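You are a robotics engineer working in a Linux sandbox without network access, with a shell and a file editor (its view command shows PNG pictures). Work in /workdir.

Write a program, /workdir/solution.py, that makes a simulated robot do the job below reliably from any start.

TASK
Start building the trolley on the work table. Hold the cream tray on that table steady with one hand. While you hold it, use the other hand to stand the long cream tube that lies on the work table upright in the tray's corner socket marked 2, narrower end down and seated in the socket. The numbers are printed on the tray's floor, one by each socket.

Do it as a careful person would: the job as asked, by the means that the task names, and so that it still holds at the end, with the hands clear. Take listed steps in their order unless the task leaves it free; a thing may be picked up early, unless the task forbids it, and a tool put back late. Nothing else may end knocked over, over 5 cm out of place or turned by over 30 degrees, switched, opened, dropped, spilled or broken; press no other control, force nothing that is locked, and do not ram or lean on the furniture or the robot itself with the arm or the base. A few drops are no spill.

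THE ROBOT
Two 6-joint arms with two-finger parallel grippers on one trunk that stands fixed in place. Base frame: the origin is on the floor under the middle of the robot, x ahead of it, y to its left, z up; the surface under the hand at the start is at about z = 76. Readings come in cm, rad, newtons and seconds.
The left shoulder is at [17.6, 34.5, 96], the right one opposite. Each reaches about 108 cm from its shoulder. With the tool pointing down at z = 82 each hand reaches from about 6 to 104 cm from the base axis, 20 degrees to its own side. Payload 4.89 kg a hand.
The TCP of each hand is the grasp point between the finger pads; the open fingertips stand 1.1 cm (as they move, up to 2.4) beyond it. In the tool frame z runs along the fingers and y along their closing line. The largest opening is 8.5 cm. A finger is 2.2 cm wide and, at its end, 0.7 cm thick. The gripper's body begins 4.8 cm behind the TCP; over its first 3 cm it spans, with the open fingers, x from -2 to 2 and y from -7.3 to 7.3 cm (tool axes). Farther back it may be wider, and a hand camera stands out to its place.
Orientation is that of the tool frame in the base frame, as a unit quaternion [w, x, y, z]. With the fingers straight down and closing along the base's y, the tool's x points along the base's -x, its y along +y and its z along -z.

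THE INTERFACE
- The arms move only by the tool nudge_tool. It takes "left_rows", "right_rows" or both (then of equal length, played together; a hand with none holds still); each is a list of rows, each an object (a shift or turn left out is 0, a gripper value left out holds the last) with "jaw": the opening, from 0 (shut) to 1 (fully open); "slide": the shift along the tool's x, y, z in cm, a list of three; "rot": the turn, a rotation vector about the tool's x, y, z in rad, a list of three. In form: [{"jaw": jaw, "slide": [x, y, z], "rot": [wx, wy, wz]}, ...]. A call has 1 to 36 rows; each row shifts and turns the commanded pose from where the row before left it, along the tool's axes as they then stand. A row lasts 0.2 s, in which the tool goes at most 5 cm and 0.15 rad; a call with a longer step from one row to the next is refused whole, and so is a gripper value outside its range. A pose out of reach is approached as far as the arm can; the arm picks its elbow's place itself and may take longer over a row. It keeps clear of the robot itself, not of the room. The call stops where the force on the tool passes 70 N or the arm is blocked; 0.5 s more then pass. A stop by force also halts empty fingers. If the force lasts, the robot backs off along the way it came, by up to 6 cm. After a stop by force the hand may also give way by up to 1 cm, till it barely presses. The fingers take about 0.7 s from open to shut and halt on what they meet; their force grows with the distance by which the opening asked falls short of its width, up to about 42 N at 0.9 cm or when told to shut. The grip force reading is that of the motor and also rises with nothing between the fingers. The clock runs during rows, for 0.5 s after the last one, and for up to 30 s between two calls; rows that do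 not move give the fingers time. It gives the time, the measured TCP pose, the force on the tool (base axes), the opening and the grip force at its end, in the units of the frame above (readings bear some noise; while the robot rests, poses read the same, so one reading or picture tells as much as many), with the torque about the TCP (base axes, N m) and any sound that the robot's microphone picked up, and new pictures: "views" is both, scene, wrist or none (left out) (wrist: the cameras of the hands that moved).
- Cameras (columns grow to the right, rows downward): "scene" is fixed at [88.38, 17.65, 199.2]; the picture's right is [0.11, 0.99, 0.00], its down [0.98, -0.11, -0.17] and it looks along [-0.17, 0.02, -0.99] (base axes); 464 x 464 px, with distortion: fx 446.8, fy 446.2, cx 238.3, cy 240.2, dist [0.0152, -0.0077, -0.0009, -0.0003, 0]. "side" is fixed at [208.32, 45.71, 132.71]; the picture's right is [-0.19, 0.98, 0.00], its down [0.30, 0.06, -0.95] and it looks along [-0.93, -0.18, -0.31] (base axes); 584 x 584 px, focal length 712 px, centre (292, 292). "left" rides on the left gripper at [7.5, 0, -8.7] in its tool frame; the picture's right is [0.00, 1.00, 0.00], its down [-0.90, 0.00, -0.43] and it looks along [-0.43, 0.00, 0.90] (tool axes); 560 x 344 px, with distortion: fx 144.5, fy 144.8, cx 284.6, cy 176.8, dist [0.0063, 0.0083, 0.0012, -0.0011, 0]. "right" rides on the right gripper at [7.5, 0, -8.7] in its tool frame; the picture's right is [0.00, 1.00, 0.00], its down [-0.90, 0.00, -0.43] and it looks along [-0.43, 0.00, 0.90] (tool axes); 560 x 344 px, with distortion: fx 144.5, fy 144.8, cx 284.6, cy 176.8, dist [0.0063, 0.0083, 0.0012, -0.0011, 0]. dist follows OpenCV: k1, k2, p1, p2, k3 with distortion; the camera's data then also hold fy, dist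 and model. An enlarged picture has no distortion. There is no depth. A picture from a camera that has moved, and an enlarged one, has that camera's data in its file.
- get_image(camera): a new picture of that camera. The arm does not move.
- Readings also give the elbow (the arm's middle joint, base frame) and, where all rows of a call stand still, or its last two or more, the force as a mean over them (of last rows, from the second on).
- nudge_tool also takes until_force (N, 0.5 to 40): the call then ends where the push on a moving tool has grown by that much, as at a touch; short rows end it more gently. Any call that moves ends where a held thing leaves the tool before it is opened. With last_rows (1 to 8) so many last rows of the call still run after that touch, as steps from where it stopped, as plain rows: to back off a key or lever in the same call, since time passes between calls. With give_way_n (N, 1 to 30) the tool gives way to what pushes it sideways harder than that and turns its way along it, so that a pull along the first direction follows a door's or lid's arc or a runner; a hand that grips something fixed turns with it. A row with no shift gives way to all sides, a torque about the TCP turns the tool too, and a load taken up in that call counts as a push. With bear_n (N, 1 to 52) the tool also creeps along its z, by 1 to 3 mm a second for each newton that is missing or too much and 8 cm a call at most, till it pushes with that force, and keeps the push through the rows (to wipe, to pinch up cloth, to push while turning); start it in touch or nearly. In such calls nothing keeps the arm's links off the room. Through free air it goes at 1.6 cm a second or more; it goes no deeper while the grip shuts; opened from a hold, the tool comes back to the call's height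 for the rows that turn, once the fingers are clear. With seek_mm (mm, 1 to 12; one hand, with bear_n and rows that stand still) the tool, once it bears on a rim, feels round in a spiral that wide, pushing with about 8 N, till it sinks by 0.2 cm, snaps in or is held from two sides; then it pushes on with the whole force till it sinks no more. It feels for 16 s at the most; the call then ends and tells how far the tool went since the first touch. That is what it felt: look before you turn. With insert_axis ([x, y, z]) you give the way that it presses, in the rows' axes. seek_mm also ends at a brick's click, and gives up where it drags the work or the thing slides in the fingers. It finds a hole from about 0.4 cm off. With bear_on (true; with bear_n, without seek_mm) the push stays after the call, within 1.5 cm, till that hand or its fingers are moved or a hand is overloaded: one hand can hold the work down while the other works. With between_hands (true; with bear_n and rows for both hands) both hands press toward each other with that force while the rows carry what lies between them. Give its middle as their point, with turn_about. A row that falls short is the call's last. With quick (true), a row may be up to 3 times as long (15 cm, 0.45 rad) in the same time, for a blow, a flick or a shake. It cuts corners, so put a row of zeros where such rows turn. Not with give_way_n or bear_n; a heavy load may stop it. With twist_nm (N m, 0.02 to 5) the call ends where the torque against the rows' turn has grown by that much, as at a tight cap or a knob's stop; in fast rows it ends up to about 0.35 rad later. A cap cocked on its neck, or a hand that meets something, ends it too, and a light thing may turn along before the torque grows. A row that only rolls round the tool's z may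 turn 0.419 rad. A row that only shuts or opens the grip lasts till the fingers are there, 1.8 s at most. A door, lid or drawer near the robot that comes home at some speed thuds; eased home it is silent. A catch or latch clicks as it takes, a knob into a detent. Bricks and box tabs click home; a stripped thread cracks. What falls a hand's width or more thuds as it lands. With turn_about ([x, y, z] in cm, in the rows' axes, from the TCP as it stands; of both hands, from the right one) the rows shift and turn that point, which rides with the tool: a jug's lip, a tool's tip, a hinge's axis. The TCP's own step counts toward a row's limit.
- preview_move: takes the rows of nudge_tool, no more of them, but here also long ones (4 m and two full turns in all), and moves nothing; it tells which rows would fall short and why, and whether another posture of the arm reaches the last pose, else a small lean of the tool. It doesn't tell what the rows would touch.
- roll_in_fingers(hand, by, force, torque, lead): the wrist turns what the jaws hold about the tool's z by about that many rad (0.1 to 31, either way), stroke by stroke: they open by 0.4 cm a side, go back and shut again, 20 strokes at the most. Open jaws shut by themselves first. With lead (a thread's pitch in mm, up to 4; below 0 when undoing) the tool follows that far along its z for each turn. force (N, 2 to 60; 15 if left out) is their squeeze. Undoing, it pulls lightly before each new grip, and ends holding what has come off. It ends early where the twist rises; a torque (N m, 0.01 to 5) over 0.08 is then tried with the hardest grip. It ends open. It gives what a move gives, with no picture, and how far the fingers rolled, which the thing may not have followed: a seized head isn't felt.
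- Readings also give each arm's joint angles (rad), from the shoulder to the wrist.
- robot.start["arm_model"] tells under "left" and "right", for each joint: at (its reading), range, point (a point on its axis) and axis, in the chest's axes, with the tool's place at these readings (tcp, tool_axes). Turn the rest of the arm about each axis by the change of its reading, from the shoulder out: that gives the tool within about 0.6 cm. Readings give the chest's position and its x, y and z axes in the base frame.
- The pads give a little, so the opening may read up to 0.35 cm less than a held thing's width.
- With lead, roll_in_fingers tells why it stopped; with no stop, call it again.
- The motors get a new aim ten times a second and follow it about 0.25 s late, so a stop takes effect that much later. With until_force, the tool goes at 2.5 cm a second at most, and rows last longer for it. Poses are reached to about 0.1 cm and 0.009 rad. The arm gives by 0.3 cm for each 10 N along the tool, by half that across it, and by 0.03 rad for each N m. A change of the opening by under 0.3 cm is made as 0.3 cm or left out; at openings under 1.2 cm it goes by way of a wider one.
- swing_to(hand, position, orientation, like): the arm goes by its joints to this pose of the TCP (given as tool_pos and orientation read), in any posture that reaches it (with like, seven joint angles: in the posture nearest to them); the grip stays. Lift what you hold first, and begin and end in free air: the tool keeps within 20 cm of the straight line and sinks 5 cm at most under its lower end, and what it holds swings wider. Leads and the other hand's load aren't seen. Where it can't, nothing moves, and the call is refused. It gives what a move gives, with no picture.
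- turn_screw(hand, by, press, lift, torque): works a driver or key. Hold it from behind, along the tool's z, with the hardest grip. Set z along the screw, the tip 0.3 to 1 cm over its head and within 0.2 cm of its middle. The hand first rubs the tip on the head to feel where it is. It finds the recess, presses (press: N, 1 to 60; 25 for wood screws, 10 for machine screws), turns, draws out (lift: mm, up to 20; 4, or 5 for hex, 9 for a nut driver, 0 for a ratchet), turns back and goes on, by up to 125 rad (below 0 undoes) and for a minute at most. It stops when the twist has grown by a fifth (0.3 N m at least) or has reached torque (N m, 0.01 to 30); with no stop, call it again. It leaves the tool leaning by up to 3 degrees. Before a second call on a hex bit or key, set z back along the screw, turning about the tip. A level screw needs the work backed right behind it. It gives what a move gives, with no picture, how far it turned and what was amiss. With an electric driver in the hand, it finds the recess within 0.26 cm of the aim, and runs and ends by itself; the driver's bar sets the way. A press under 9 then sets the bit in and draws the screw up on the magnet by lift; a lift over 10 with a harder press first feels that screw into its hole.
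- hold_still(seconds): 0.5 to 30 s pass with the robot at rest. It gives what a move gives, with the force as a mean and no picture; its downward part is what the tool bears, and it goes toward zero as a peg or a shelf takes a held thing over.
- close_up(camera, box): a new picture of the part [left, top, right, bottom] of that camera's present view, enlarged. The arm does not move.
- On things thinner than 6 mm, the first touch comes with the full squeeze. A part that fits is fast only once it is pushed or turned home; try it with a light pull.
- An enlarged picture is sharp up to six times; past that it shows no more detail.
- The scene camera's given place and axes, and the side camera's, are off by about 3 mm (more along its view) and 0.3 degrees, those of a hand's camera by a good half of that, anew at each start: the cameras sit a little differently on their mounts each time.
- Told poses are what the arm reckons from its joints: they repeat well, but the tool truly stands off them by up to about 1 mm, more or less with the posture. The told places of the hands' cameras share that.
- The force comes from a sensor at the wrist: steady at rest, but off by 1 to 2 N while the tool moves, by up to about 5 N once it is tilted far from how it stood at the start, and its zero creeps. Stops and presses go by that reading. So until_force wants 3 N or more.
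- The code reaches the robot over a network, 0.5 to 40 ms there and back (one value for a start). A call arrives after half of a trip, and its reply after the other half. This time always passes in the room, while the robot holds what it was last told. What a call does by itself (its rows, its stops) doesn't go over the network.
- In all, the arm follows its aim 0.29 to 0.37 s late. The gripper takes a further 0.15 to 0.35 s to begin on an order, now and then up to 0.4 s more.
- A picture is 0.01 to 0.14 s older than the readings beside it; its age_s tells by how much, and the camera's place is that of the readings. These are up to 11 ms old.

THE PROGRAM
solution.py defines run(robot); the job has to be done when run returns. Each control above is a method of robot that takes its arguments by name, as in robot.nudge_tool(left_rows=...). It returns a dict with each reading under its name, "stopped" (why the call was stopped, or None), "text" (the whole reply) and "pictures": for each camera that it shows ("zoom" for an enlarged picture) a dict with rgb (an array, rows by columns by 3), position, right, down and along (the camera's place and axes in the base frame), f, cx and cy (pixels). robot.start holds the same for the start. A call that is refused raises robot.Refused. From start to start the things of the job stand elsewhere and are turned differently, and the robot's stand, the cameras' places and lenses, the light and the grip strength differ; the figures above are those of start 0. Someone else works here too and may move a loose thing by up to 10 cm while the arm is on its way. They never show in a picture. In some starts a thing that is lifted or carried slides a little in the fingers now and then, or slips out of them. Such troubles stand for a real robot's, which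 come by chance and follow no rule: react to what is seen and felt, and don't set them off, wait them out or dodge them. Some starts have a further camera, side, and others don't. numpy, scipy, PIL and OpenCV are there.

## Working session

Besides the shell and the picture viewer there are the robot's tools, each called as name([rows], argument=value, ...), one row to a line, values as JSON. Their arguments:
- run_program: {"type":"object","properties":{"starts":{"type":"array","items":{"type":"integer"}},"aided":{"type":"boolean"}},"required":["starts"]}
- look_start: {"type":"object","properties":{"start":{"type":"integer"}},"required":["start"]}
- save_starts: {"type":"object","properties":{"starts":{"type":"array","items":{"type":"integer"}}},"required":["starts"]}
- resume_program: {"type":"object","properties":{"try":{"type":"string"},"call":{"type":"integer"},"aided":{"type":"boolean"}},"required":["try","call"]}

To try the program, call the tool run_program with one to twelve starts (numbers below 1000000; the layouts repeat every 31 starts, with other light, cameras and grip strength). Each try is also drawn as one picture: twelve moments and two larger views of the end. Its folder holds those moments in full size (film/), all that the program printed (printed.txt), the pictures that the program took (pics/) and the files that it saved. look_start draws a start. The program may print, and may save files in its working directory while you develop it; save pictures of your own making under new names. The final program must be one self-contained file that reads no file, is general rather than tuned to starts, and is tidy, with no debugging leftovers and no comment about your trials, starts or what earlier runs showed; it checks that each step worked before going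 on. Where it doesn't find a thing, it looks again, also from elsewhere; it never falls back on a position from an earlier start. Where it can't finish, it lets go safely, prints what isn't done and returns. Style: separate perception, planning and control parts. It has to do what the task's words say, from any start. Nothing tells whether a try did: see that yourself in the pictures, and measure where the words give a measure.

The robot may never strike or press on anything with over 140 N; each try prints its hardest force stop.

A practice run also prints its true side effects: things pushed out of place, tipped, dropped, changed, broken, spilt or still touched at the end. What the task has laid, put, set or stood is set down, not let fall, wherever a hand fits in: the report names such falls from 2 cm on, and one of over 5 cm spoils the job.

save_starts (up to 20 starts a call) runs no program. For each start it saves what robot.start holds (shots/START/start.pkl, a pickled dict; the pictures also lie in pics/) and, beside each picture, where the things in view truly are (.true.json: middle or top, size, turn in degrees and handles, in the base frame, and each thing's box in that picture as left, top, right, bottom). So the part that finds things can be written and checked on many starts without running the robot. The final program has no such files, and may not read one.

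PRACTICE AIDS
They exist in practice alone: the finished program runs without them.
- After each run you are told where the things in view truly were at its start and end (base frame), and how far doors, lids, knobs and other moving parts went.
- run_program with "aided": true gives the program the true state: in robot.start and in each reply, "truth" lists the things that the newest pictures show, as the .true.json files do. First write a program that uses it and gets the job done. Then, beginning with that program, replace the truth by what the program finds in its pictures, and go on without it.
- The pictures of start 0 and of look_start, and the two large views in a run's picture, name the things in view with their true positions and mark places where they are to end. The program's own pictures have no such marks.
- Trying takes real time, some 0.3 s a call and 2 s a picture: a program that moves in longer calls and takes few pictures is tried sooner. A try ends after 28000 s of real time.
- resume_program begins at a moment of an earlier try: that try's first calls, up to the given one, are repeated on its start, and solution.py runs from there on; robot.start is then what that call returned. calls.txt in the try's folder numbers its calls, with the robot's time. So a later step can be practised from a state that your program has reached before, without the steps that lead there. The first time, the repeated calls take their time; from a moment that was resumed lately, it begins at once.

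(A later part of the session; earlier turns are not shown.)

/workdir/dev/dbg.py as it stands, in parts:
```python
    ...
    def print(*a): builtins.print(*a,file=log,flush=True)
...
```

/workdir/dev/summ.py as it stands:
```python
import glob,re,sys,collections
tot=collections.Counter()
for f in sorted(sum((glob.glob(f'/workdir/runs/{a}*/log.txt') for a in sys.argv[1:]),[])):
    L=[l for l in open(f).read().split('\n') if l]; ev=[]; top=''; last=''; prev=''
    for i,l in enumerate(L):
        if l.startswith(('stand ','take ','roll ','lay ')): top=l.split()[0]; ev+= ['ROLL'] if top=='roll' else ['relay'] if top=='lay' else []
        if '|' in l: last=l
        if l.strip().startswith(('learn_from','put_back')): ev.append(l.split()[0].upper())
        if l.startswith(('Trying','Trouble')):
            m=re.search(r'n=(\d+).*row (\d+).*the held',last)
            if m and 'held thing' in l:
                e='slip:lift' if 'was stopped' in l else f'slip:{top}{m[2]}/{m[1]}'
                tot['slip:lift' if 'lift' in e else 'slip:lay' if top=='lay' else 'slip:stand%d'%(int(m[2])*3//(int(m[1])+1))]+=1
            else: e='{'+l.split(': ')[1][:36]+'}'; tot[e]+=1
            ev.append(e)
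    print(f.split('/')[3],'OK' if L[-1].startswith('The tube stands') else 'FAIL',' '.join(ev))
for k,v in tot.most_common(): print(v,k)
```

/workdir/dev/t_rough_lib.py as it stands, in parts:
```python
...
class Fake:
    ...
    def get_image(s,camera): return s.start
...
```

```bash
cd /workdir/dev; python summ.py 037; for r in 230 229; do echo == $r; awk '/STAGE/{p=1} p' ../runs/037_start$r/log.txt | grep -v "is_caught\|# pic" | head -75 | cut -c1-190; done
```

```text
037_start0 OK relay {the left hand can't reach its goal.} PUT_BACK
037_start226 OK LEARN_FROM_RIM
037_start227 OK relay {the tube is no longer where it was s}
037_start229 OK slip:stand5/16 slip:lift LEARN_FROM_RIM
037_start230 OK {the socket's mouth isn't seen from t} PUT_BACK
037_start233 OK {the tube is no longer where it was s}
037_start234 OK relay
037_start5 OK 
2 {the tube is no longer where it was s}
1 {the left hand can't reach its goal.}
1 slip:stand0
1 slip:lift
1 {the socket's mouth isn't seen from t}
== 230
STAGE off 0.0 2.5
  enter [51.91 50.7  80.5 ] Roles(right,64,2.26)
    | t=59.5 right n=11 [51.25, 49.84, 95.77] F=[0.7, -0.3, -0.7] w=3.45 g=26.6 
      refine -> Fit([53.55 49.01 80.56] ring=7/57:1.80 bore=6/30:1.76)
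      refine -> Fit(Tube([51.89 50.75 83.73],[ 0.001  0.007 -1.   ]) body=4/4:0.10 spigot=12/12:0.26 collar=0/0:2.00 tip=11/11:0.33 butt=0/0:2.00)
    mouth_and_tip -> (None, True)
    | t=61.4 right n=1 [51.67, 50.64, 95.67] F=[0.4, -0.3, -1.4] w=3.45 g=26.7 
      refine -> Fit([53.07 48.69 80.81] ring=2/37:1.90 bore=4/30:1.76)
      refine -> Fit(Tube([52.29 51.45 83.61],[-0.001 -0.001 -1.   ]) body=4/4:0.14 spigot=12/12:0.35 collar=0/0:2.00 tip=11/11:0.48 butt=0/0:2.00)
    mouth_and_tip -> (None, True)
    | t=63.3 right n=1 [52.02, 51.25, 95.76] F=[0.8, -0.2, -1.3] w=3.45 g=26.6 
      refine -> Fit([53.63 52.64 80.27] ring=5/50:1.83 bore=2/23:1.86)
      refine -> Fit(Tube([52.65 52.06 83.7 ],[-0.001 -0.001 -1.   ]) body=4/4:0.12 spigot=12/12:0.33 collar=0/0:2.00 tip=11/11:0.43 butt=0/0:2.00)
    mouth_and_tip -> (None, True)
    | t=65.2 right n=1 [52.37, 52.0, 95.65] F=[1.0, -0.6, -0.9] w=3.45 g=27.4 
      refine -> Fit([54.78 53.2  80.07] ring=4/51:1.86 bore=0/24:2.00)
      refine -> Fit(Tube([52.98 52.82 83.62],[-0.001 -0.001 -1.   ]) body=4/4:0.27 spigot=12/12:0.15 collar=0/0:2.00 tip=11/11:0.39 butt=0/0:2.00)
    mouth_and_tip -> (None, True)
Trouble: the socket's mouth isn't seen from the right hand.
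withdraw 
  | t=67.4 right n=3 [52.38, 52.0, 95.65] F=[0.9, -0.5, -0.5] w=3.45 g=26.7 
  | t=69.3 left n=3 [75.87, 58.58, 79.83] F=[0.7, -0.6, 0.3] w=4.97 g=0.1 
  | t=71.2 left n=6 [75.81, 58.55, 87.52] F=[-0.3, -1.1, -0.3] w=4.97 g=0.2 
  | t=75.0 left n=15 [41.41, 62.16, 107.85] F=[-0.5, -1.3, -0.2] w=4.97 g=0.0 
  put_back 
      refine -> Fit(Tray([75.07 30.55],20.5,s=[99.27 12.89]) ring=66/80:0.75 wall=64/128:0.99)
    find_tray -> Tray([75.07 30.55],20.5,s=[50.88 48.2 ])
    | t=77.2 right n=1 [52.37, 52.11, 96.24] F=[0.5, 0.0, -1.6] w=3.45 g=26.9 
    | t=80.8 right n=13 [65.38, 23.66, 95.57] F=[0.5, 0.1, -1.4] w=3.45 g=27.0 
    | t=83.7 right n=11 [67.01, 26.89, 93.99] F=[1.0, -0.3, 0.7] w=3.47 g=26.5 
    lay Tube([61.53 41.5  78.86],[-0.342  0.94   0.   ])
      | t=90.7 right n=27 [65.57, 30.24, 88.88] F=[0.6, 0.0, 0.0] w=3.47 g=27.0 
      | t=94.8 right n=17 [65.58, 30.22, 80.69] F=[-0.1, 0.1, 1.6] w=3.45 g=26.5 
      | t=96.4 right n=6 [65.62, 30.23, 80.3] F=[1.2, 0.7, 1.6] w=3.45 g=26.7 stopped in row 5 (right hand): the force
      | t=98.5 right n=3 [65.62, 30.21, 80.3] F=[0.2, 0.2, 0.7] w=8.51 g=0.1 
  | t=100.2 right n=5 [65.6, 30.19, 87.5] F=[0.6, 0.0, -0.1] w=8.51 g=0.1 
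  | t=107.3 right n=32 [41.48, -61.88, 108.29] F=[0.6, 0.0, 0.9] w=8.51 g=0.1 
survey 
    refine -> Fit(Tray([69.71 28.9 ],17.4,s=[92.93  9.98]) ring=71/80:0.69 wall=64/128:0.98)
  find_tray -> Tray([69.71 28.9 ],17.4,s=[46.5  47.83])
    refine -> Fit(Tube([60.05 47.67 79.  ],[-0.343  0.939  0.001]) body=88/88:0.05 spigot=12/12:0.19 collar=12/12:0.12 tip=11/11:0.08 butt=11/11:0.16)
    refine -> Fit(Tube([60.06 47.66 79.02],[-0.343  0.939 -0.   ]) body=88/88:0.05 spigot=12/12:0.18 collar=12/12:0.12 tip=11/11:0.08 butt=11/11:0.17)
    refine -> Fit(Tube([59.85 47.87 78.27],[-0.35   0.936 -0.046]) body=88/88:0.06 spigot=12/12:0.31 collar=12/12:0.14 tip=11/11:0.06 butt=10/11:0.75)
    refine -> Fit(Tube([71.71 15.71 78.95],[ 0.343 -0.939  0.004]) body=88/88:0.06 spigot=0/12:1.97 collar=0/12:1.98 tip=9/11:0.49 butt=10/11:0.38)
    refine -> Fit(Tube([71.75 16.02 79.81],[ 0.35  -0.935  0.05 ]) body=88/88:0.07 spigot=0/12:1.96 collar=0/12:1.87 tip=11/11:0.63 butt=11/11:0.26)
    refine -> Fit(Tube([60.06 47.66 79.03],[-0.343  0.939 -0.001]) body=88/88:0.04 spigot=12/12:0.18 collar=12/12:0.11 tip=11/11:0.08 butt=11/11:0.17)
    refine -> Fit(Tube([71.44 16.01 78.06],[ 0.343 -0.939  0.002]) body=88/88:0.21 spigot=0/12:1.97 collar=0/12:1.85 tip=11/11:0.62 butt=10/11:0.39)
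  find_tube -> (Tube([60.02 47.7  78.86],[-0.343  0.939  0.   ]), Room)
  withdraw 
stand Roles(left,-62,0.84) Grip(12.0,30,1,8.5)
  take left Grip(12.0,30,1,8.5)
    | t=116.4 left n=3 [41.44, 62.17, 107.81] F=[-0.6, -0.5, -0.3] w=8.51 g=0.1 
    | t=120.7 left n=18 [64.16, 36.48, 88.86] F=[-0.8, -1.3, -0.5] w=8.51 g=0.1 
      refine -> Fit(Tube([59.66 47.51 78.48],[-0.345  0.939  0.002]) body=24/24:0.15 spigot=12/12:0.10 collar=0/0:2.00 tip=11/11:0.12 butt=0/0:2.00)
    tube_under -> Tube([59.66 47.51 78.86],[-0.345  0.939  0.   ])
    | t=124.6 left n=12 [63.74, 36.17, 83.35] F=[-1.4, -1.3, 0.0] w=8.51 g=0.0 
      refine -> Fit(Tube([59.63 47.49 78.44],[-0.345  0.939  0.   ]) body=24/24:0.12 spigot=12/12:0.07 collar=0/0:2.00 tip=11/11:0.13 butt=0/0:2.00)
    tube_under -> Tube([59.63 47.49 78.86],[-0.345  0.939  0.   ])
    | t=127.5 left n=7 [63.77, 36.25, 79.85] F=[-1.2, -2.6, 0.3] w=8.51 g=0.0 
      refine -> Fit(Tube([59.63 47.49 78.43],[-0.344  0.939  0.001]) body=24/24:0.08 spigot=12/12:0.09 collar=0/0:2.00 tip=11/11:0.13 butt=0/0:2.00)
    tube_under -> Tube([59.63 47.49 78.86],[-0.344  0.939  0.   ])
    | t=129.7 left n=3 [63.77, 36.25, 79.86] F=[-1.2, -2.5, 0.1] w=3.47 g=27.1 
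    | t=131.8 left n=7 [63.76, 36.26, 88.86] F=[-0.9, -0.5, -0.8] w=3.47 g=26.3 
  measure_held 
      refine -> Fit(Tube([59.7  47.61 87.82],[-0.34   0.939  0.051]) body=24/24:0.30 spigot=12/12:0.21 collar=0/0:2.00 tip=11/11:0.26 butt=0/0:2.00)
      refine -> Fit(Tube([59.72 47.54 87.82],[-0.348  0.937 -0.005]) body=16/24:0.86 spigot=11/12:0.31 collar=0/0:2.00 tip=11/11:0.07 butt=0/0:2.00)
    tube_in -> Tube([9.84 0.09 6.92],[ 0.862 -0.004  0.506])
  | t=134.2 left n=5 [57.22, 38.87, 88.55] F=[-0.6, -1.5, -1.0] w=3.47 g=26.9 
  | t=138.1 left n=16 [54.14, 44.75, 95.43] F=[1.3, -1.8, -0.4] w=3.47 g=27.0 
  | t=139.9 left n=5 [52.97, 42.82, 96.34] F=[1.2, -0.6, -1.0] w=3.47 g=26.8 
  measure_held 
      refine -> Fit(Tube([51.3  43.57 83.84],[-0.181  0.146 -0.973]) body=24/24:0.30 spigot=12/12:0.49 collar=0/0:2.00 tip=11/11:0.24 butt=0/0:2.00)
      refine -> Fit(Tube([51.18 44.03 84.51],[-0.181  0.175 -0.968]) body=13/24:1.08 spigot=3/12:1.41 collar=0/0:2.00 tip=10/11:0.42 butt=0/0:2.00)
    tube_in -> Tube([9.84 0.1  6.9 ],[0.863 0.014 0.505])
  hold_tray Roles(left,-62,0.84)
== 229
STAGE off 0.0 1.9
  enter [60.73 11.44 80.5 ] Roles(right,38,0.27)
    | t=118.8 right n=8 [59.72, 10.64, 96.09] F=[0.9, 0.1, 4.3] w=3.44 g=22.5 
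      refine -> Fit([59.45 10.64 80.42] ring=38/39:0.41 bore=30/30:0.30)
      refine -> Fit(Tube([60.77 11.53 83.67],[ 0.005 -0.001 -1.   ]) body=2/4:1.11 spigot=12/12:0.56 collar=0/0:2.00 tip=9/11:0.69 butt=0/0:2.00)
    mouth_and_tip -> ([59.45 10.64 80.42], True)
    | t=120.8 right n=2 [58.54, 9.68, 95.94] F=[0.5, 0.1, 4.8] w=3.44 g=23.1 
      refine -> Fit([59.51 10.67 80.34] ring=53/60:0.53 bore=28/30:0.32)
      refine -> Fit(Tube([59.47 10.59 83.51],[-0.005  0.001 -1.   ]) body=2/4:1.09 spigot=12/12:0.49 collar=0/0:2.00 tip=8/11:0.70 butt=0/0:2.00)
    mouth_and_tip -> ([59.51 10.67 80.34], True)
    lower [59.51 10.67 80.34] 0.66
      | t=123.7 right n=6 [58.52, 9.74, 93.35] F=[0.4, 0.1, 3.9] w=3.44 g=22.8 
      | t=124.5 right n=1 [58.51, 9.74, 93.33] F=[0.5, -0.2, 4.3] w=3.44 g=22.6 
      | t=127.1 right n=26 [58.49, 9.73, 92.42] F=[0.9, -0.4, 5.2] w=3.44 g=23.3 stopped in row 10 (right hand): the forc
    lower -> False
    learn_from_rim [59.51 10.67 80.34]
      | t=130.3 right n=13 [58.47, 9.84, 95.67] F=[0.3, 0.3, 4.1] w=3.44 g=22.8 
    | t=131.2 right n=1 [58.55, 9.72, 95.54] F=[1.2, 0.4, 4.1] w=3.44 g=22.7 
      refine -> Fit([59.52 10.64 80.38] ring=52/60:0.53 bore=29/30:0.30)
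      refine -> Fit(Tube([59.58 10.68 83.47],[ 0.003  0.004 -1.   ]) body=4/4:0.46 spigot=6/12:1.06 collar=0/0:2.00 tip=11/11:0.35 butt=0/0:2.00)
    mouth_and_tip -> ([59.52 10.64 80.38], True)
    lower [59.52 10.64 80.38] 0.66
      | t=134.1 right n=6 [58.55, 9.71, 93.02] F=[0.5, -0.6, 4.7] w=3.44 g=23.1 
      | t=134.9 right n=1 [58.54, 9.71, 93.04] F=[0.6, -0.2, 4.3] w=3.44 g=22.2 
      | t=139.0 right n=26 [58.56, 9.71, 90.87] F=[-0.2, 0.4, 4.0] w=3.44 g=22.8 stopped in row 18 (right hand): the forc
    lower -> True
  enter -> [59.52 10.64 80.38]
  press_home [59.52 10.64 80.38]
    | t=143.1 right n=25 [58.6, 9.8, 90.38] F=[1.4, 0.7, 5.9] w=3.44 g=22.7 stopped in row 18 (right hand): the forc
      gap_darkness -> 0.18
    is_seated -> True
  press_home -> True
  | t=144.9 right n=3 [58.56, 9.68, 90.32] F=[0.9, -0.3, 5.2] w=8.48 g=0.0 
  | t=147.5 right n=10 [51.43, 4.21, 93.45] F=[1.4, 0.3, 5.1] w=8.48 g=0.0 
withdraw 
  | t=149.4 left n=3 [56.48, 46.05, 79.89] F=[-0.1, 0.2, 0.5] w=4.97 g=0.0 
  | t=151.2 left n=6 [56.45, 46.03, 87.51] F=[-0.4, 0.3, -0.3] w=4.97 g=0.1 
  | t=153.8 left n=10 [41.33, 61.89, 107.92] F=[0.6, -0.1, -0.6] w=4.97 g=0.0 
  | t=159.3 right n=24 [41.46, -61.88, 108.0] F=[-0.3, 0.0, 0.0] w=8.48 g=0.0 
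is_standing -> True
The tube stands seated in socket 2.
```

```bash
cd /workdir/runs/037_start230; ls . film; cat printed.txt | tail -8; sed -n 30,55p calls.txt | cut -c1-200
```

```text
.:
calls.txt
film
film.png
log.txt
pics
printed.txt
solution.py

film:
00_0s.png
01_12s.png
02_26s.png
03_44s.png
04_55s.png
05_71s.png
06_81s.png
07_107s.png
08_116s.png
09_140s.png
10_157s.png
11_186s.png
STAGE off 0.0 2.5
30 61.4 s nudge_tool
31 61.4 s close_up
32 63.3 s nudge_tool
33 63.3 s close_up
34 65.2 s nudge_tool
35 65.2 s close_up
36 67.4 s nudge_tool
37 69.3 s nudge_tool
38 71.2 s nudge_tool
39 75.0 s nudge_tool
40 75.0 s get_image
41 76.0 s close_up
42 77.2 s nudge_tool
43 80.8 s nudge_tool
44 83.7 s nudge_tool
45 90.7 s nudge_tool
46 94.8 s nudge_tool
47 96.4 s nudge_tool
48 98.5 s nudge_tool
49 100.2 s nudge_tool
50 107.3 s nudge_tool
51 107.3 s get_image
52 108.4 s close_up
53 112.1 s close_up
54 116.4 s nudge_tool
55 120.7 s nudge_tool
```

View /workdir/runs/037_start230/film.png

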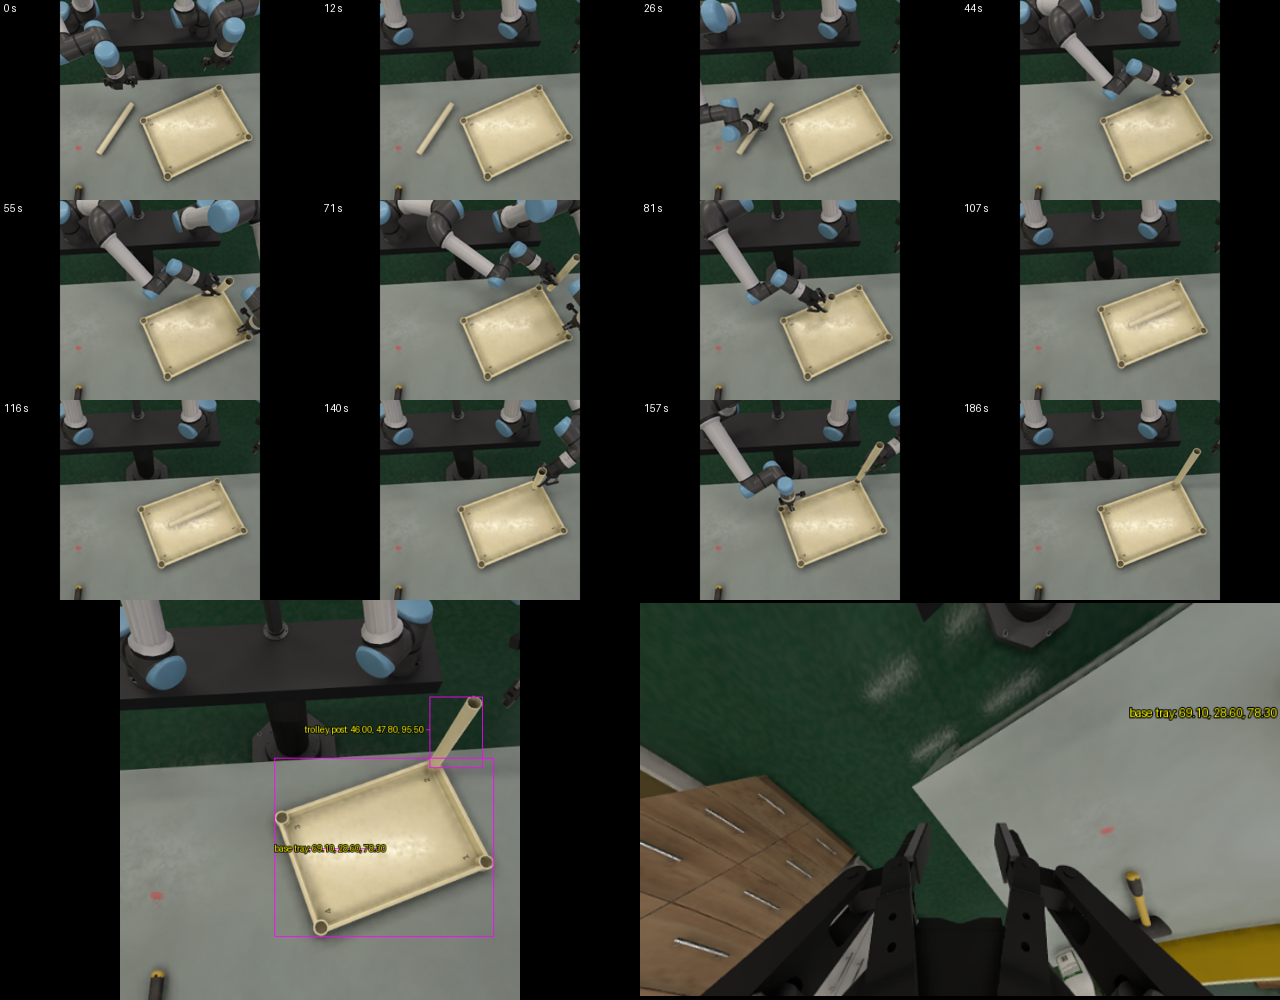

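```bash
cd /workdir; cat > solution.py <<'E'
def run(robot):
    r = robot.get_image(camera="scene")
    robot.get_image(camera="right")
    print(r["t"], r["right_tool_pos"], r["right_grip_width"])
E
```

```text
(no output)
```

resume_program(try="037_start230", call=43, aided=true)

```text
start 230: the program crashed; ended at 81 s after 2 calls; force stops 0; side effects: post is still touched; picture: runs/038_start230/film.png
truly, at the start (base frame, cm): base tray middle [74.5, 30.5, 78.3], turned -159.0 degrees; trolley post middle [70.2, -15.1, 77.7], turned -124.0 degrees; base tray socket number 2 top [50.3, 48.1, 78.5], turned -159.0 degrees
truly, at the end (base frame, cm): base tray middle [74.5, 30.5, 78.3], turned -159.0 degrees; trolley post middle [66.0, 25.0, 94.2], turned 54.0 degrees; base tray socket number 2 top [50.2, 48.1, 78.5], turned -159.0 degrees
Traceback (most recent call last):
  File "solution.py", line 4, in run
    print(r["t"], r["right_tool_pos"], r["right_grip_width"])
          ~^^^^^
KeyError: 't'
```

resume_program(try="037_start230", call=44, aided=true)

```text
start 230: the program crashed; ended at 84 s after 2 calls; force stops 0; side effects: post is still touched; picture: runs/039_start230/film.png
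truly, at the start (base frame, cm): base tray middle [74.5, 30.5, 78.3], turned -159.0 degrees; trolley post middle [70.2, -15.1, 77.7], turned -124.0 degrees; base tray socket number 2 top [50.3, 48.1, 78.5], turned -159.0 degrees
truly, at the end (base frame, cm): base tray middle [74.5, 30.5, 78.3], turned -159.0 degrees; trolley post middle [68.8, 30.6, 96.1], turned 49.0 degrees; base tray socket number 2 top [50.2, 48.1, 78.5], turned -159.0 degrees
Traceback (most recent call last):
  File "solution.py", line 4, in run
    print(r["t"], r["right_tool_pos"], r["right_grip_width"])
          ~^^^^^
KeyError: 't'
```

resume_program(try="037_start230", call=45, aided=true)

```text
start 230: the program crashed; ended at 91 s after 2 calls; force stops 0; side effects: post is still touched; picture: runs/040_start230/film.png
truly, at the start (base frame, cm): base tray middle [74.5, 30.5, 78.3], turned -159.0 degrees; trolley post middle [70.2, -15.1, 77.7], turned -124.0 degrees; base tray socket number 2 top [50.3, 48.1, 78.5], turned -159.0 degrees
truly, at the end (base frame, cm): base tray middle [74.5, 30.5, 78.3], turned -159.0 degrees; trolley post middle [67.1, 26.0, 87.7], turned -165.0 degrees; base tray socket number 2 top [50.2, 48.1, 78.5], turned -159.0 degrees
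Traceback (most recent call last):
  File "solution.py", line 4, in run
    print(r["t"], r["right_tool_pos"], r["right_grip_width"])
          ~^^^^^
KeyError: 't'
```

```bash
cd /workdir; cat > solution.py <<'E'
def run(robot):
    robot.get_image(camera="scene")
    robot.get_image(camera="right")
E
```

```text
(no output)
```

resume_program(try="037_start230", call=46, aided=true)

```text
start 230: the program ran to its end; ended at 95 s after 2 calls; force stops 0; side effects: tray bottom was pushed out of place; post is still touched; picture: runs/041_start230/film.png
truly, at the start (base frame, cm): base tray middle [74.5, 30.5, 78.3], turned -159.0 degrees; trolley post middle [70.2, -15.1, 77.7], turned -124.0 degrees; base tray socket number 2 top [50.3, 48.1, 78.5], turned -159.0 degrees
truly, at the end (base frame, cm): base tray middle [67.9, 29.2, 78.3], turned -164.0 degrees; trolley post middle [64.8, 32.6, 80.3], turned -123.0 degrees; base tray socket number 2 top [45.2, 48.8, 78.5], turned -164.0 degrees
```

resume_program(try="037_start230", call=49, aided=true)

```text
start 230: the program ran to its end; ended at 100 s after 2 calls; force stops 0; side effects: none; picture: runs/042_start230/film.png
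truly, at the start (base frame, cm): base tray middle [74.5, 30.5, 78.3], turned -159.0 degrees; trolley post middle [70.2, -15.1, 77.7], turned -124.0 degrees; base tray socket number 2 top [50.3, 48.1, 78.5], turned -159.0 degrees
truly, at the end (base frame, cm): base tray middle [74.5, 30.5, 78.3], turned -159.0 degrees; trolley post middle [67.1, 25.6, 78.9], turned -160.0 degrees; base tray socket number 2 top [50.2, 48.1, 78.5], turned -159.0 degrees
```

```bash
cd /workdir/runs; ls 041_start230/pics 041_start230/film 040_start230/pics; python - <<'E'
import cv2,glob,numpy as np
rows=[]
for r in ('040','041'):
    s=cv2.imread(sorted(glob.glob(f'{r}_start230/pics/*scene.png'))[-1]); h=cv2.imread(sorted(glob.glob(f'{r}_start230/pics/*right.png'))[-1])
    rows.append(np.hstack([cv2.resize(s,(600,600)),cv2.resize(h,(976,600))]))
cv2.imwrite('/tmp/a.png',np.vstack(rows))
E
```

```text
040_start230/pics:
063_scene.json
063_scene.png
064_right.json
064_right.png

041_start230/film:
00_77s.png
01_77s.png
02_84s.png
03_84s.png
04_84s.png
05_91s.png
06_91s.png
07_95s.png
08_95s.png
09_95s.png
10_95s.png
11_95s.png

041_start230/pics:
064_scene.json
064_scene.png
065_right.json
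065_right.png
```

View /tmp/a.png

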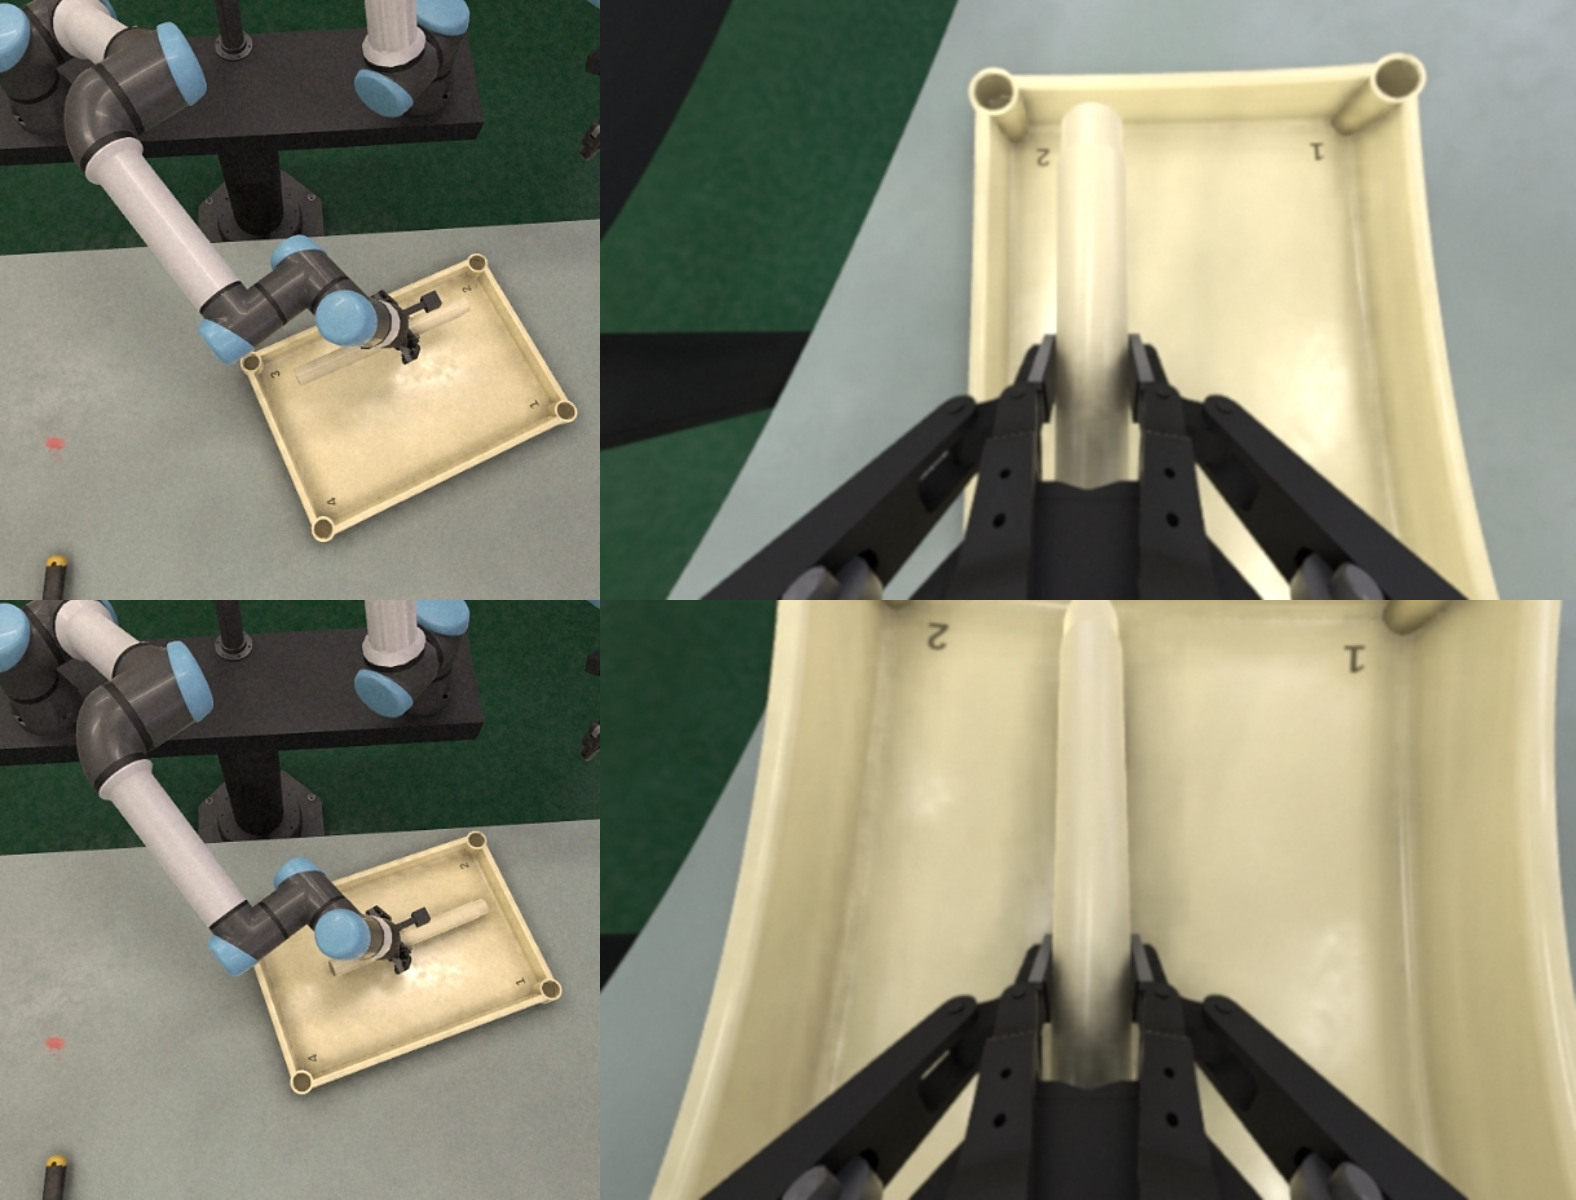

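```bash
cd /workdir; cat > solution.py <<'E'
import numpy as np
from scipy.spatial.transform import Rotation
def run(robot):
    r = robot.start
    w,x,y,z = r["right_orientation"]; R = Rotation.from_quat([x,y,z,w]).as_matrix()
    step = (R.T @ [0,0,-0.5]).tolist()
    for k in range(9):
        r = robot.nudge_tool(right_rows=[{"slide": step}]*2, views="scene", until_force=6)
        T = r["truth"]
        T = T if isinstance(T, list) else list(T.values())
        print(r["right_tool_pos"], r["right_wrist_force"], r["right_grip_width"], bool(r["stopped"]), [np.round(t["centre"],1).tolist() for t in T if isinstance(t,dict) and "centre" in t][:2])
E
```

```text
(no output)
```

resume_program(try="037_start230", call=45, aided=true)

```text
start 230: the program ran to its end; ended at 100 s after 9 calls; force stops 0; side effects: post is still touched; picture: runs/043_start230/film.png
truly, at the start (base frame, cm): base tray middle [74.5, 30.5, 78.3], turned -159.0 degrees; trolley post middle [70.2, -15.1, 77.7], turned -124.0 degrees; base tray socket number 2 top [50.3, 48.1, 78.5], turned -159.0 degrees
truly, at the end (base frame, cm): base tray middle [74.5, 30.5, 78.3], turned -159.0 degrees; trolley post middle [67.0, 26.1, 78.8], turned -160.0 degrees; base tray socket number 2 top [50.2, 48.1, 78.5], turned -159.0 degrees
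[65.62, 30.26, 87.89] [0.4, 0.5, 0.1] 3.45 False [[74.5, 30.5, 78.3], [67.1, 26.1, 86.6]]
[65.62, 30.28, 86.91] [0.6, 0.4, 0.3] 3.45 False [[74.5, 30.5, 78.3], [67.1, 26.1, 85.6]]
[65.6, 30.22, 85.89] [0.7, 0.5, 0.8] 3.4 False [[74.5, 30.5, 78.3], [67.0, 26.1, 79.2]]
[65.61, 30.23, 85.69] [0.1, 0.7, 0.4] 0.0 True [[74.5, 30.5, 78.3], [67.0, 26.1, 78.9]]
[65.63, 30.23, 84.7] [0.3, 0.5, 0.6] 0.0 False [[74.5, 30.5, 78.3], [67.0, 26.1, 78.9]]
[65.64, 30.23, 83.77] [0.6, 0.5, 0.7] 0.0 False [[74.5, 30.5, 78.3], [67.0, 26.1, 78.9]]
[65.63, 30.23, 83.15] [0.3, 1.1, 1.5] 0.0 True [[74.5, 30.5, 78.3], [67.0, 26.1, 78.8]]
[65.64, 30.23, 83.15] [-0.2, 1.0, 1.8] 0.0 True [[74.5, 30.5, 78.3], [67.0, 26.1, 78.8]]
[65.64, 30.22, 83.15] [-0.3, 1.4, 1.7] 0.0 True [[74.5, 30.5, 78.3], [67.0, 26.1, 78.8]]
```

```bash
cd /workdir; cat > solution.py <<'E'
import numpy as np
from scipy.spatial.transform import Rotation
def run(robot):
    r = robot.start
    w,x,y,z = r["right_orientation"]; R = Rotation.from_quat([x,y,z,w]).as_matrix()
    step = (R.T @ [0,0,-0.48]).tolist()
    for n in (11,2,2,2,1,1):
        r = robot.nudge_tool(right_rows=[{"slide": step}]*n, views="scene", until_force=6)
        T = r["truth"]
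        T = T if isinstance(T, list) else list(T.values())
        print(r["right_tool_pos"], r["right_wrist_force"], r["right_grip_width"], (r["stopped"] or '')[:60], [np.round(t["centre"],1).tolist() for t in T if isinstance(t,dict) and "centre" in t][:2], [l for l in r['text'].split('\n') if 'sound' in l])
        if r["right_grip_width"]<1: break
E
```

```text
(no output)
```

resume_program(try="037_start230", call=45, aided=true)

```text
start 230: the program ran to its end; ended at 99 s after 6 calls; force stops 0; side effects: post is still touched; picture: runs/044_start230/film.png
truly, at the start (base frame, cm): base tray middle [74.5, 30.5, 78.3], turned -159.0 degrees; trolley post middle [70.2, -15.1, 77.7], turned -124.0 degrees; base tray socket number 2 top [50.3, 48.1, 78.5], turned -159.0 degrees
truly, at the end (base frame, cm): base tray middle [74.5, 30.5, 78.3], turned -159.0 degrees; trolley post middle [67.2, 25.7, 78.8], turned -160.0 degrees; base tray socket number 2 top [50.2, 48.1, 78.5], turned -159.0 degrees
[65.54, 30.19, 83.65] [0.3, 0.8, 0.4] 3.45  [[74.5, 30.5, 78.3], [67.2, 25.7, 82.3]] []
[65.56, 30.19, 82.73] [0.3, 0.4, 0.4] 3.45  [[74.5, 30.5, 78.3], [67.2, 25.7, 81.4]] []
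[65.57, 30.23, 81.72] [0.5, 0.7, 0.3] 3.45  [[74.5, 30.5, 78.3], [67.2, 25.7, 80.4]] []
[65.56, 30.21, 80.84] [0.3, 0.5, 0.3] 3.45  [[74.5, 30.5, 78.3], [67.2, 25.7, 79.5]] []
[65.54, 30.21, 80.37] [0.7, 0.8, 1.4] 3.45  [[74.5, 30.5, 78.3], [67.2, 25.7, 79.2]] []
[65.55, 30.2, 79.86] [0.2, 0.6, 0.9] 3.45  [[74.5, 30.5, 78.3], [67.2, 25.7, 78.8]] []
```

resume_program(try="037_start230", call=45, aided=true)

```text
start 230: the program ran to its end; ended at 99 s after 6 calls; force stops 0; side effects: post is still touched; picture: runs/045_start230/film.png
truly, at the start (base frame, cm): base tray middle [74.5, 30.5, 78.3], turned -159.0 degrees; trolley post middle [70.2, -15.1, 77.7], turned -124.0 degrees; base tray socket number 2 top [50.3, 48.1, 78.5], turned -159.0 degrees
truly, at the end (base frame, cm): base tray middle [74.5, 30.5, 78.3], turned -159.0 degrees; trolley post middle [67.2, 25.7, 78.8], turned -160.0 degrees; base tray socket number 2 top [50.2, 48.1, 78.5], turned -159.0 degrees
[65.55, 30.2, 83.67] [-0.1, 0.4, 0.5] 3.45  [[74.5, 30.5, 78.3], [67.2, 25.7, 82.6]] []
[65.57, 30.2, 82.71] [0.2, 0.4, 0.2] 3.45  [[74.5, 30.5, 78.3], [67.2, 25.7, 81.7]] []
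[65.54, 30.23, 81.72] [0.8, 0.1, -0.1] 3.45  [[74.5, 30.5, 78.3], [67.2, 25.7, 80.7]] []
[65.56, 30.24, 80.82] [0.2, 0.4, 0.2] 3.45  [[74.5, 30.5, 78.3], [67.2, 25.7, 79.8]] []
[65.56, 30.17, 80.31] [0.8, 1.0, -0.1] 3.45  [[74.5, 30.5, 78.3], [67.2, 25.7, 79.3]] []
[65.58, 30.17, 79.85] [0.0, 0.4, 1.2] 3.45  [[74.5, 30.5, 78.3], [67.2, 25.7, 78.8]] []
```

```bash
cd /workdir/dev; cat build.py; ls parts; awk 'length>100' parts/*.py; python build.py dbg.py; wc -l ../solution.py
```

```text
import sys,glob
def source(skip=(),extra=''):
    return ''.join(open(f).read() for f in sorted(glob.glob('/workdir/dev/parts/*.py')) if not any(k in f for k in skip))+extra
def module(skip=()):
    import types
    src=source(skip); open('/workdir/dev/_built.py','w').write(src)
    import importlib,_built; importlib.reload(_built); return _built
if __name__=='__main__':
    extra=''.join('\n\n'+open(f).read() for f in sys.argv[1:])
    open('/workdir/solution.py','w').write(source(extra=extra))
00_head.py
10_geometry.py
20_perception.py
30_planning.py
40_control.py
50_job.py
1972 ../solution.py
```

run_program(starts=[237,238,239,240,241,242,243,244,245,246,247,248])

```text
start 237: the program ran to its end; ended at 135 s after 65 calls; force stops 0; side effects: none; picture: runs/046_start237/film.png
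truly, at the start (base frame, cm): base tray middle [87.9, 31.5, 78.3], turned -40.0 degrees; trolley post middle [80.2, -15.1, 77.7], turned -124.0 degrees; base tray socket number 2 top [84.6, 1.7, 78.5], turned -40.0 degrees
truly, at the end (base frame, cm): base tray middle [87.7, 31.5, 78.3], turned -40.0 degrees; trolley post middle [84.3, 1.8, 95.5], turned -152.0 degrees; base tray socket number 2 top [84.3, 1.8, 78.5], turned -40.0 degrees

start 238: the program ran to its end; ended at 297 s after 139 calls; force stops 0; side effects: none; picture: runs/046_start238/film.png
truly, at the start (base frame, cm): base tray middle [73.8, 10.7, 78.3], turned 77.0 degrees; trolley post middle [50.2, -30.1, 77.7], turned -124.0 degrees; base tray socket number 2 top [101.9, 21.0, 78.5], turned 77.0 degrees
truly, at the end (base frame, cm): base tray middle [73.7, 10.5, 78.3], turned 77.0 degrees; trolley post middle [101.8, 20.9, 95.5], turned -65.0 degrees; base tray socket number 2 top [101.8, 20.9, 78.5], turned 77.0 degrees

start 239: the program ran to its end; ended at 370 s after 163 calls; force stops 0; side effects: none; picture: runs/046_start239/film.png
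truly, at the start (base frame, cm): base tray middle [87.6, 34.6, 78.3], turned 145.0 degrees; trolley post middle [75.2, -15.1, 77.7], turned -124.0 degrees; base tray socket number 2 top [88.4, 64.5, 78.5], turned 145.0 degrees
truly, at the end (base frame, cm): base tray middle [87.5, 34.5, 78.3], turned 145.0 degrees; trolley post middle [88.2, 64.4, 95.5], turned -137.0 degrees; base tray socket number 2 top [88.2, 64.4, 78.5], turned 145.0 degrees

start 240: the program ran to its end; ended at 126 s after 63 calls; force stops 0; side effects: none; picture: runs/046_start240/film.png
truly, at the start (base frame, cm): base tray middle [84.4, 26.1, 78.3], turned 3.0 degrees; trolley post middle [75.2, -20.1, 77.7], turned -124.0 degrees; base tray socket number 2 top [102.0, 1.9, 78.5], turned 3.0 degrees
truly, at the end (base frame, cm): base tray middle [84.3, 26.1, 78.3], turned 3.0 degrees; trolley post middle [101.9, 1.9, 95.5], turned 14.0 degrees; base tray socket number 2 top [101.9, 1.9, 78.5], turned 3.0 degrees

start 241: the program ran to its end; ended at 245 s after 110 calls; force stops 0; side effects: none; picture: runs/046_start241/film.png
truly, at the start (base frame, cm): base tray middle [84.3, 30.2, 78.3], turned 18.0 degrees; trolley post middle [75.2, -15.1, 77.7], turned -124.0 degrees; base tray socket number 2 top [107.8, 11.6, 78.5], turned 18.0 degrees
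truly, at the end (base frame, cm): base tray middle [84.3, 30.1, 78.3], turned 18.0 degrees; trolley post middle [107.7, 11.4, 95.5], turned -83.0 degrees; base tray socket number 2 top [107.7, 11.4, 78.5], turned 18.0 degrees

start 242: the program ran to its end; ended at 136 s after 65 calls; force stops 0; side effects: none; picture: runs/046_start242/film.png
truly, at the start (base frame, cm): base tray middle [69.3, 21.5, 78.3], turned 111.0 degrees; trolley post middle [50.2, -30.1, 77.7], turned -124.0 degrees; base tray socket number 2 top [86.7, 45.9, 78.5], turned 111.0 degrees
truly, at the end (base frame, cm): base tray middle [69.3, 21.5, 78.3], turned 111.0 degrees; trolley post middle [86.7, 45.9, 95.5], turned 1.0 degrees; base tray socket number 2 top [86.7, 45.9, 78.5], turned 111.0 degrees

start 243: the program ran to its end; ended at 84 s after 40 calls; force stops 0; side effects: none; picture: runs/046_start243/film.png
truly, at the start (base frame, cm): base tray middle [83.3, 32.8, 78.3], turned -77.0 degrees; trolley post middle [70.2, -10.1, 77.7], turned -124.0 degrees; base tray socket number 2 top [62.6, 11.1, 78.5], turned -77.0 degrees
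truly, at the end (base frame, cm): base tray middle [83.2, 32.9, 78.3], turned -77.0 degrees; trolley post middle [62.5, 11.3, 95.5], turned 26.0 degrees; base tray socket number 2 top [62.5, 11.3, 78.5], turned -77.0 degrees

start 244: the program ran to its end; ended at 131 s after 62 calls; force stops 0; side effects: none; picture: runs/046_start244/film.png
truly, at the start (base frame, cm): base tray middle [89.9, 30.2, 78.3], turned -155.0 degrees; trolley post middle [80.2, -15.1, 77.7], turned -124.0 degrees; base tray socket number 2 top [64.4, 46.0, 78.5], turned -155.0 degrees
truly, at the end (base frame, cm): base tray middle [89.8, 30.4, 78.3], turned -155.0 degrees; trolley post middle [64.4, 46.1, 95.5], turned 49.0 degrees; base tray socket number 2 top [64.4, 46.1, 78.5], turned -155.0 degrees

start 245: the program ran to its end; ended at 85 s after 42 calls; force stops 0; side effects: none; picture: runs/046_start245/film.png
truly, at the start (base frame, cm): base tray middle [90.1, 29.5, 78.3], turned -53.0 degrees; trolley post middle [75.2, -15.1, 77.7], turned -124.0 degrees; base tray socket number 2 top [79.9, 1.3, 78.5], turned -53.0 degrees
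truly, at the end (base frame, cm): base tray middle [90.1, 29.5, 78.3], turned -54.0 degrees; trolley post middle [79.8, 1.3, 95.5], turned 21.0 degrees; base tray socket number 2 top [79.8, 1.3, 78.5], turned -54.0 degrees

start 246: the program ran to its end; ended at 140 s after 65 calls; force stops 0; side effects: none; picture: runs/046_start246/film.png
truly, at the start (base frame, cm): base tray middle [75.2, 5.1, 78.3], turned 89.0 degrees; trolley post middle [50.2, -30.1, 77.7], turned -124.0 degrees; base tray socket number 2 top [100.6, 21.0, 78.5], turned 89.0 degrees
truly, at the end (base frame, cm): base tray middle [75.2, 5.0, 78.3], turned 89.0 degrees; trolley post middle [100.5, 21.0, 95.5], turned -14.0 degrees; base tray socket number 2 top [100.5, 21.0, 78.5], turned 89.0 degrees

start 247: the program ran to its end; ended at 161 s after 73 calls; force stops 0; side effects: none; picture: runs/046_start247/film.png
truly, at the start (base frame, cm): base tray middle [84.8, 27.1, 78.3], turned 135.0 degrees; trolley post middle [75.2, -20.1, 77.7], turned -124.0 degrees; base tray socket number 2 top [90.7, 56.5, 78.5], turned 135.0 degrees
truly, at the end (base frame, cm): base tray middle [84.7, 26.9, 78.3], turned 135.0 degrees; trolley post middle [90.5, 56.3, 95.5], turned -137.0 degrees; base tray socket number 2 top [90.5, 56.3, 78.5], turned 135.0 degrees

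start 248: the program ran to its end; ended at 213 s after 94 calls; force stops 0; side effects: none; picture: runs/046_start248/film.png
truly, at the start (base frame, cm): base tray middle [93.0, 37.2, 78.3], turned -6.0 degrees; trolley post middle [70.2, -15.1, 77.7], turned -124.0 degrees; base tray socket number 2 top [106.8, 10.6, 78.5], turned -6.0 degrees
truly, at the end (base frame, cm): base tray middle [93.0, 37.2, 78.3], turned -6.0 degrees; trolley post middle [106.8, 10.7, 95.5], turned 139.0 degrees; base tray socket number 2 top [106.8, 10.7, 78.5], turned -6.0 degrees
```

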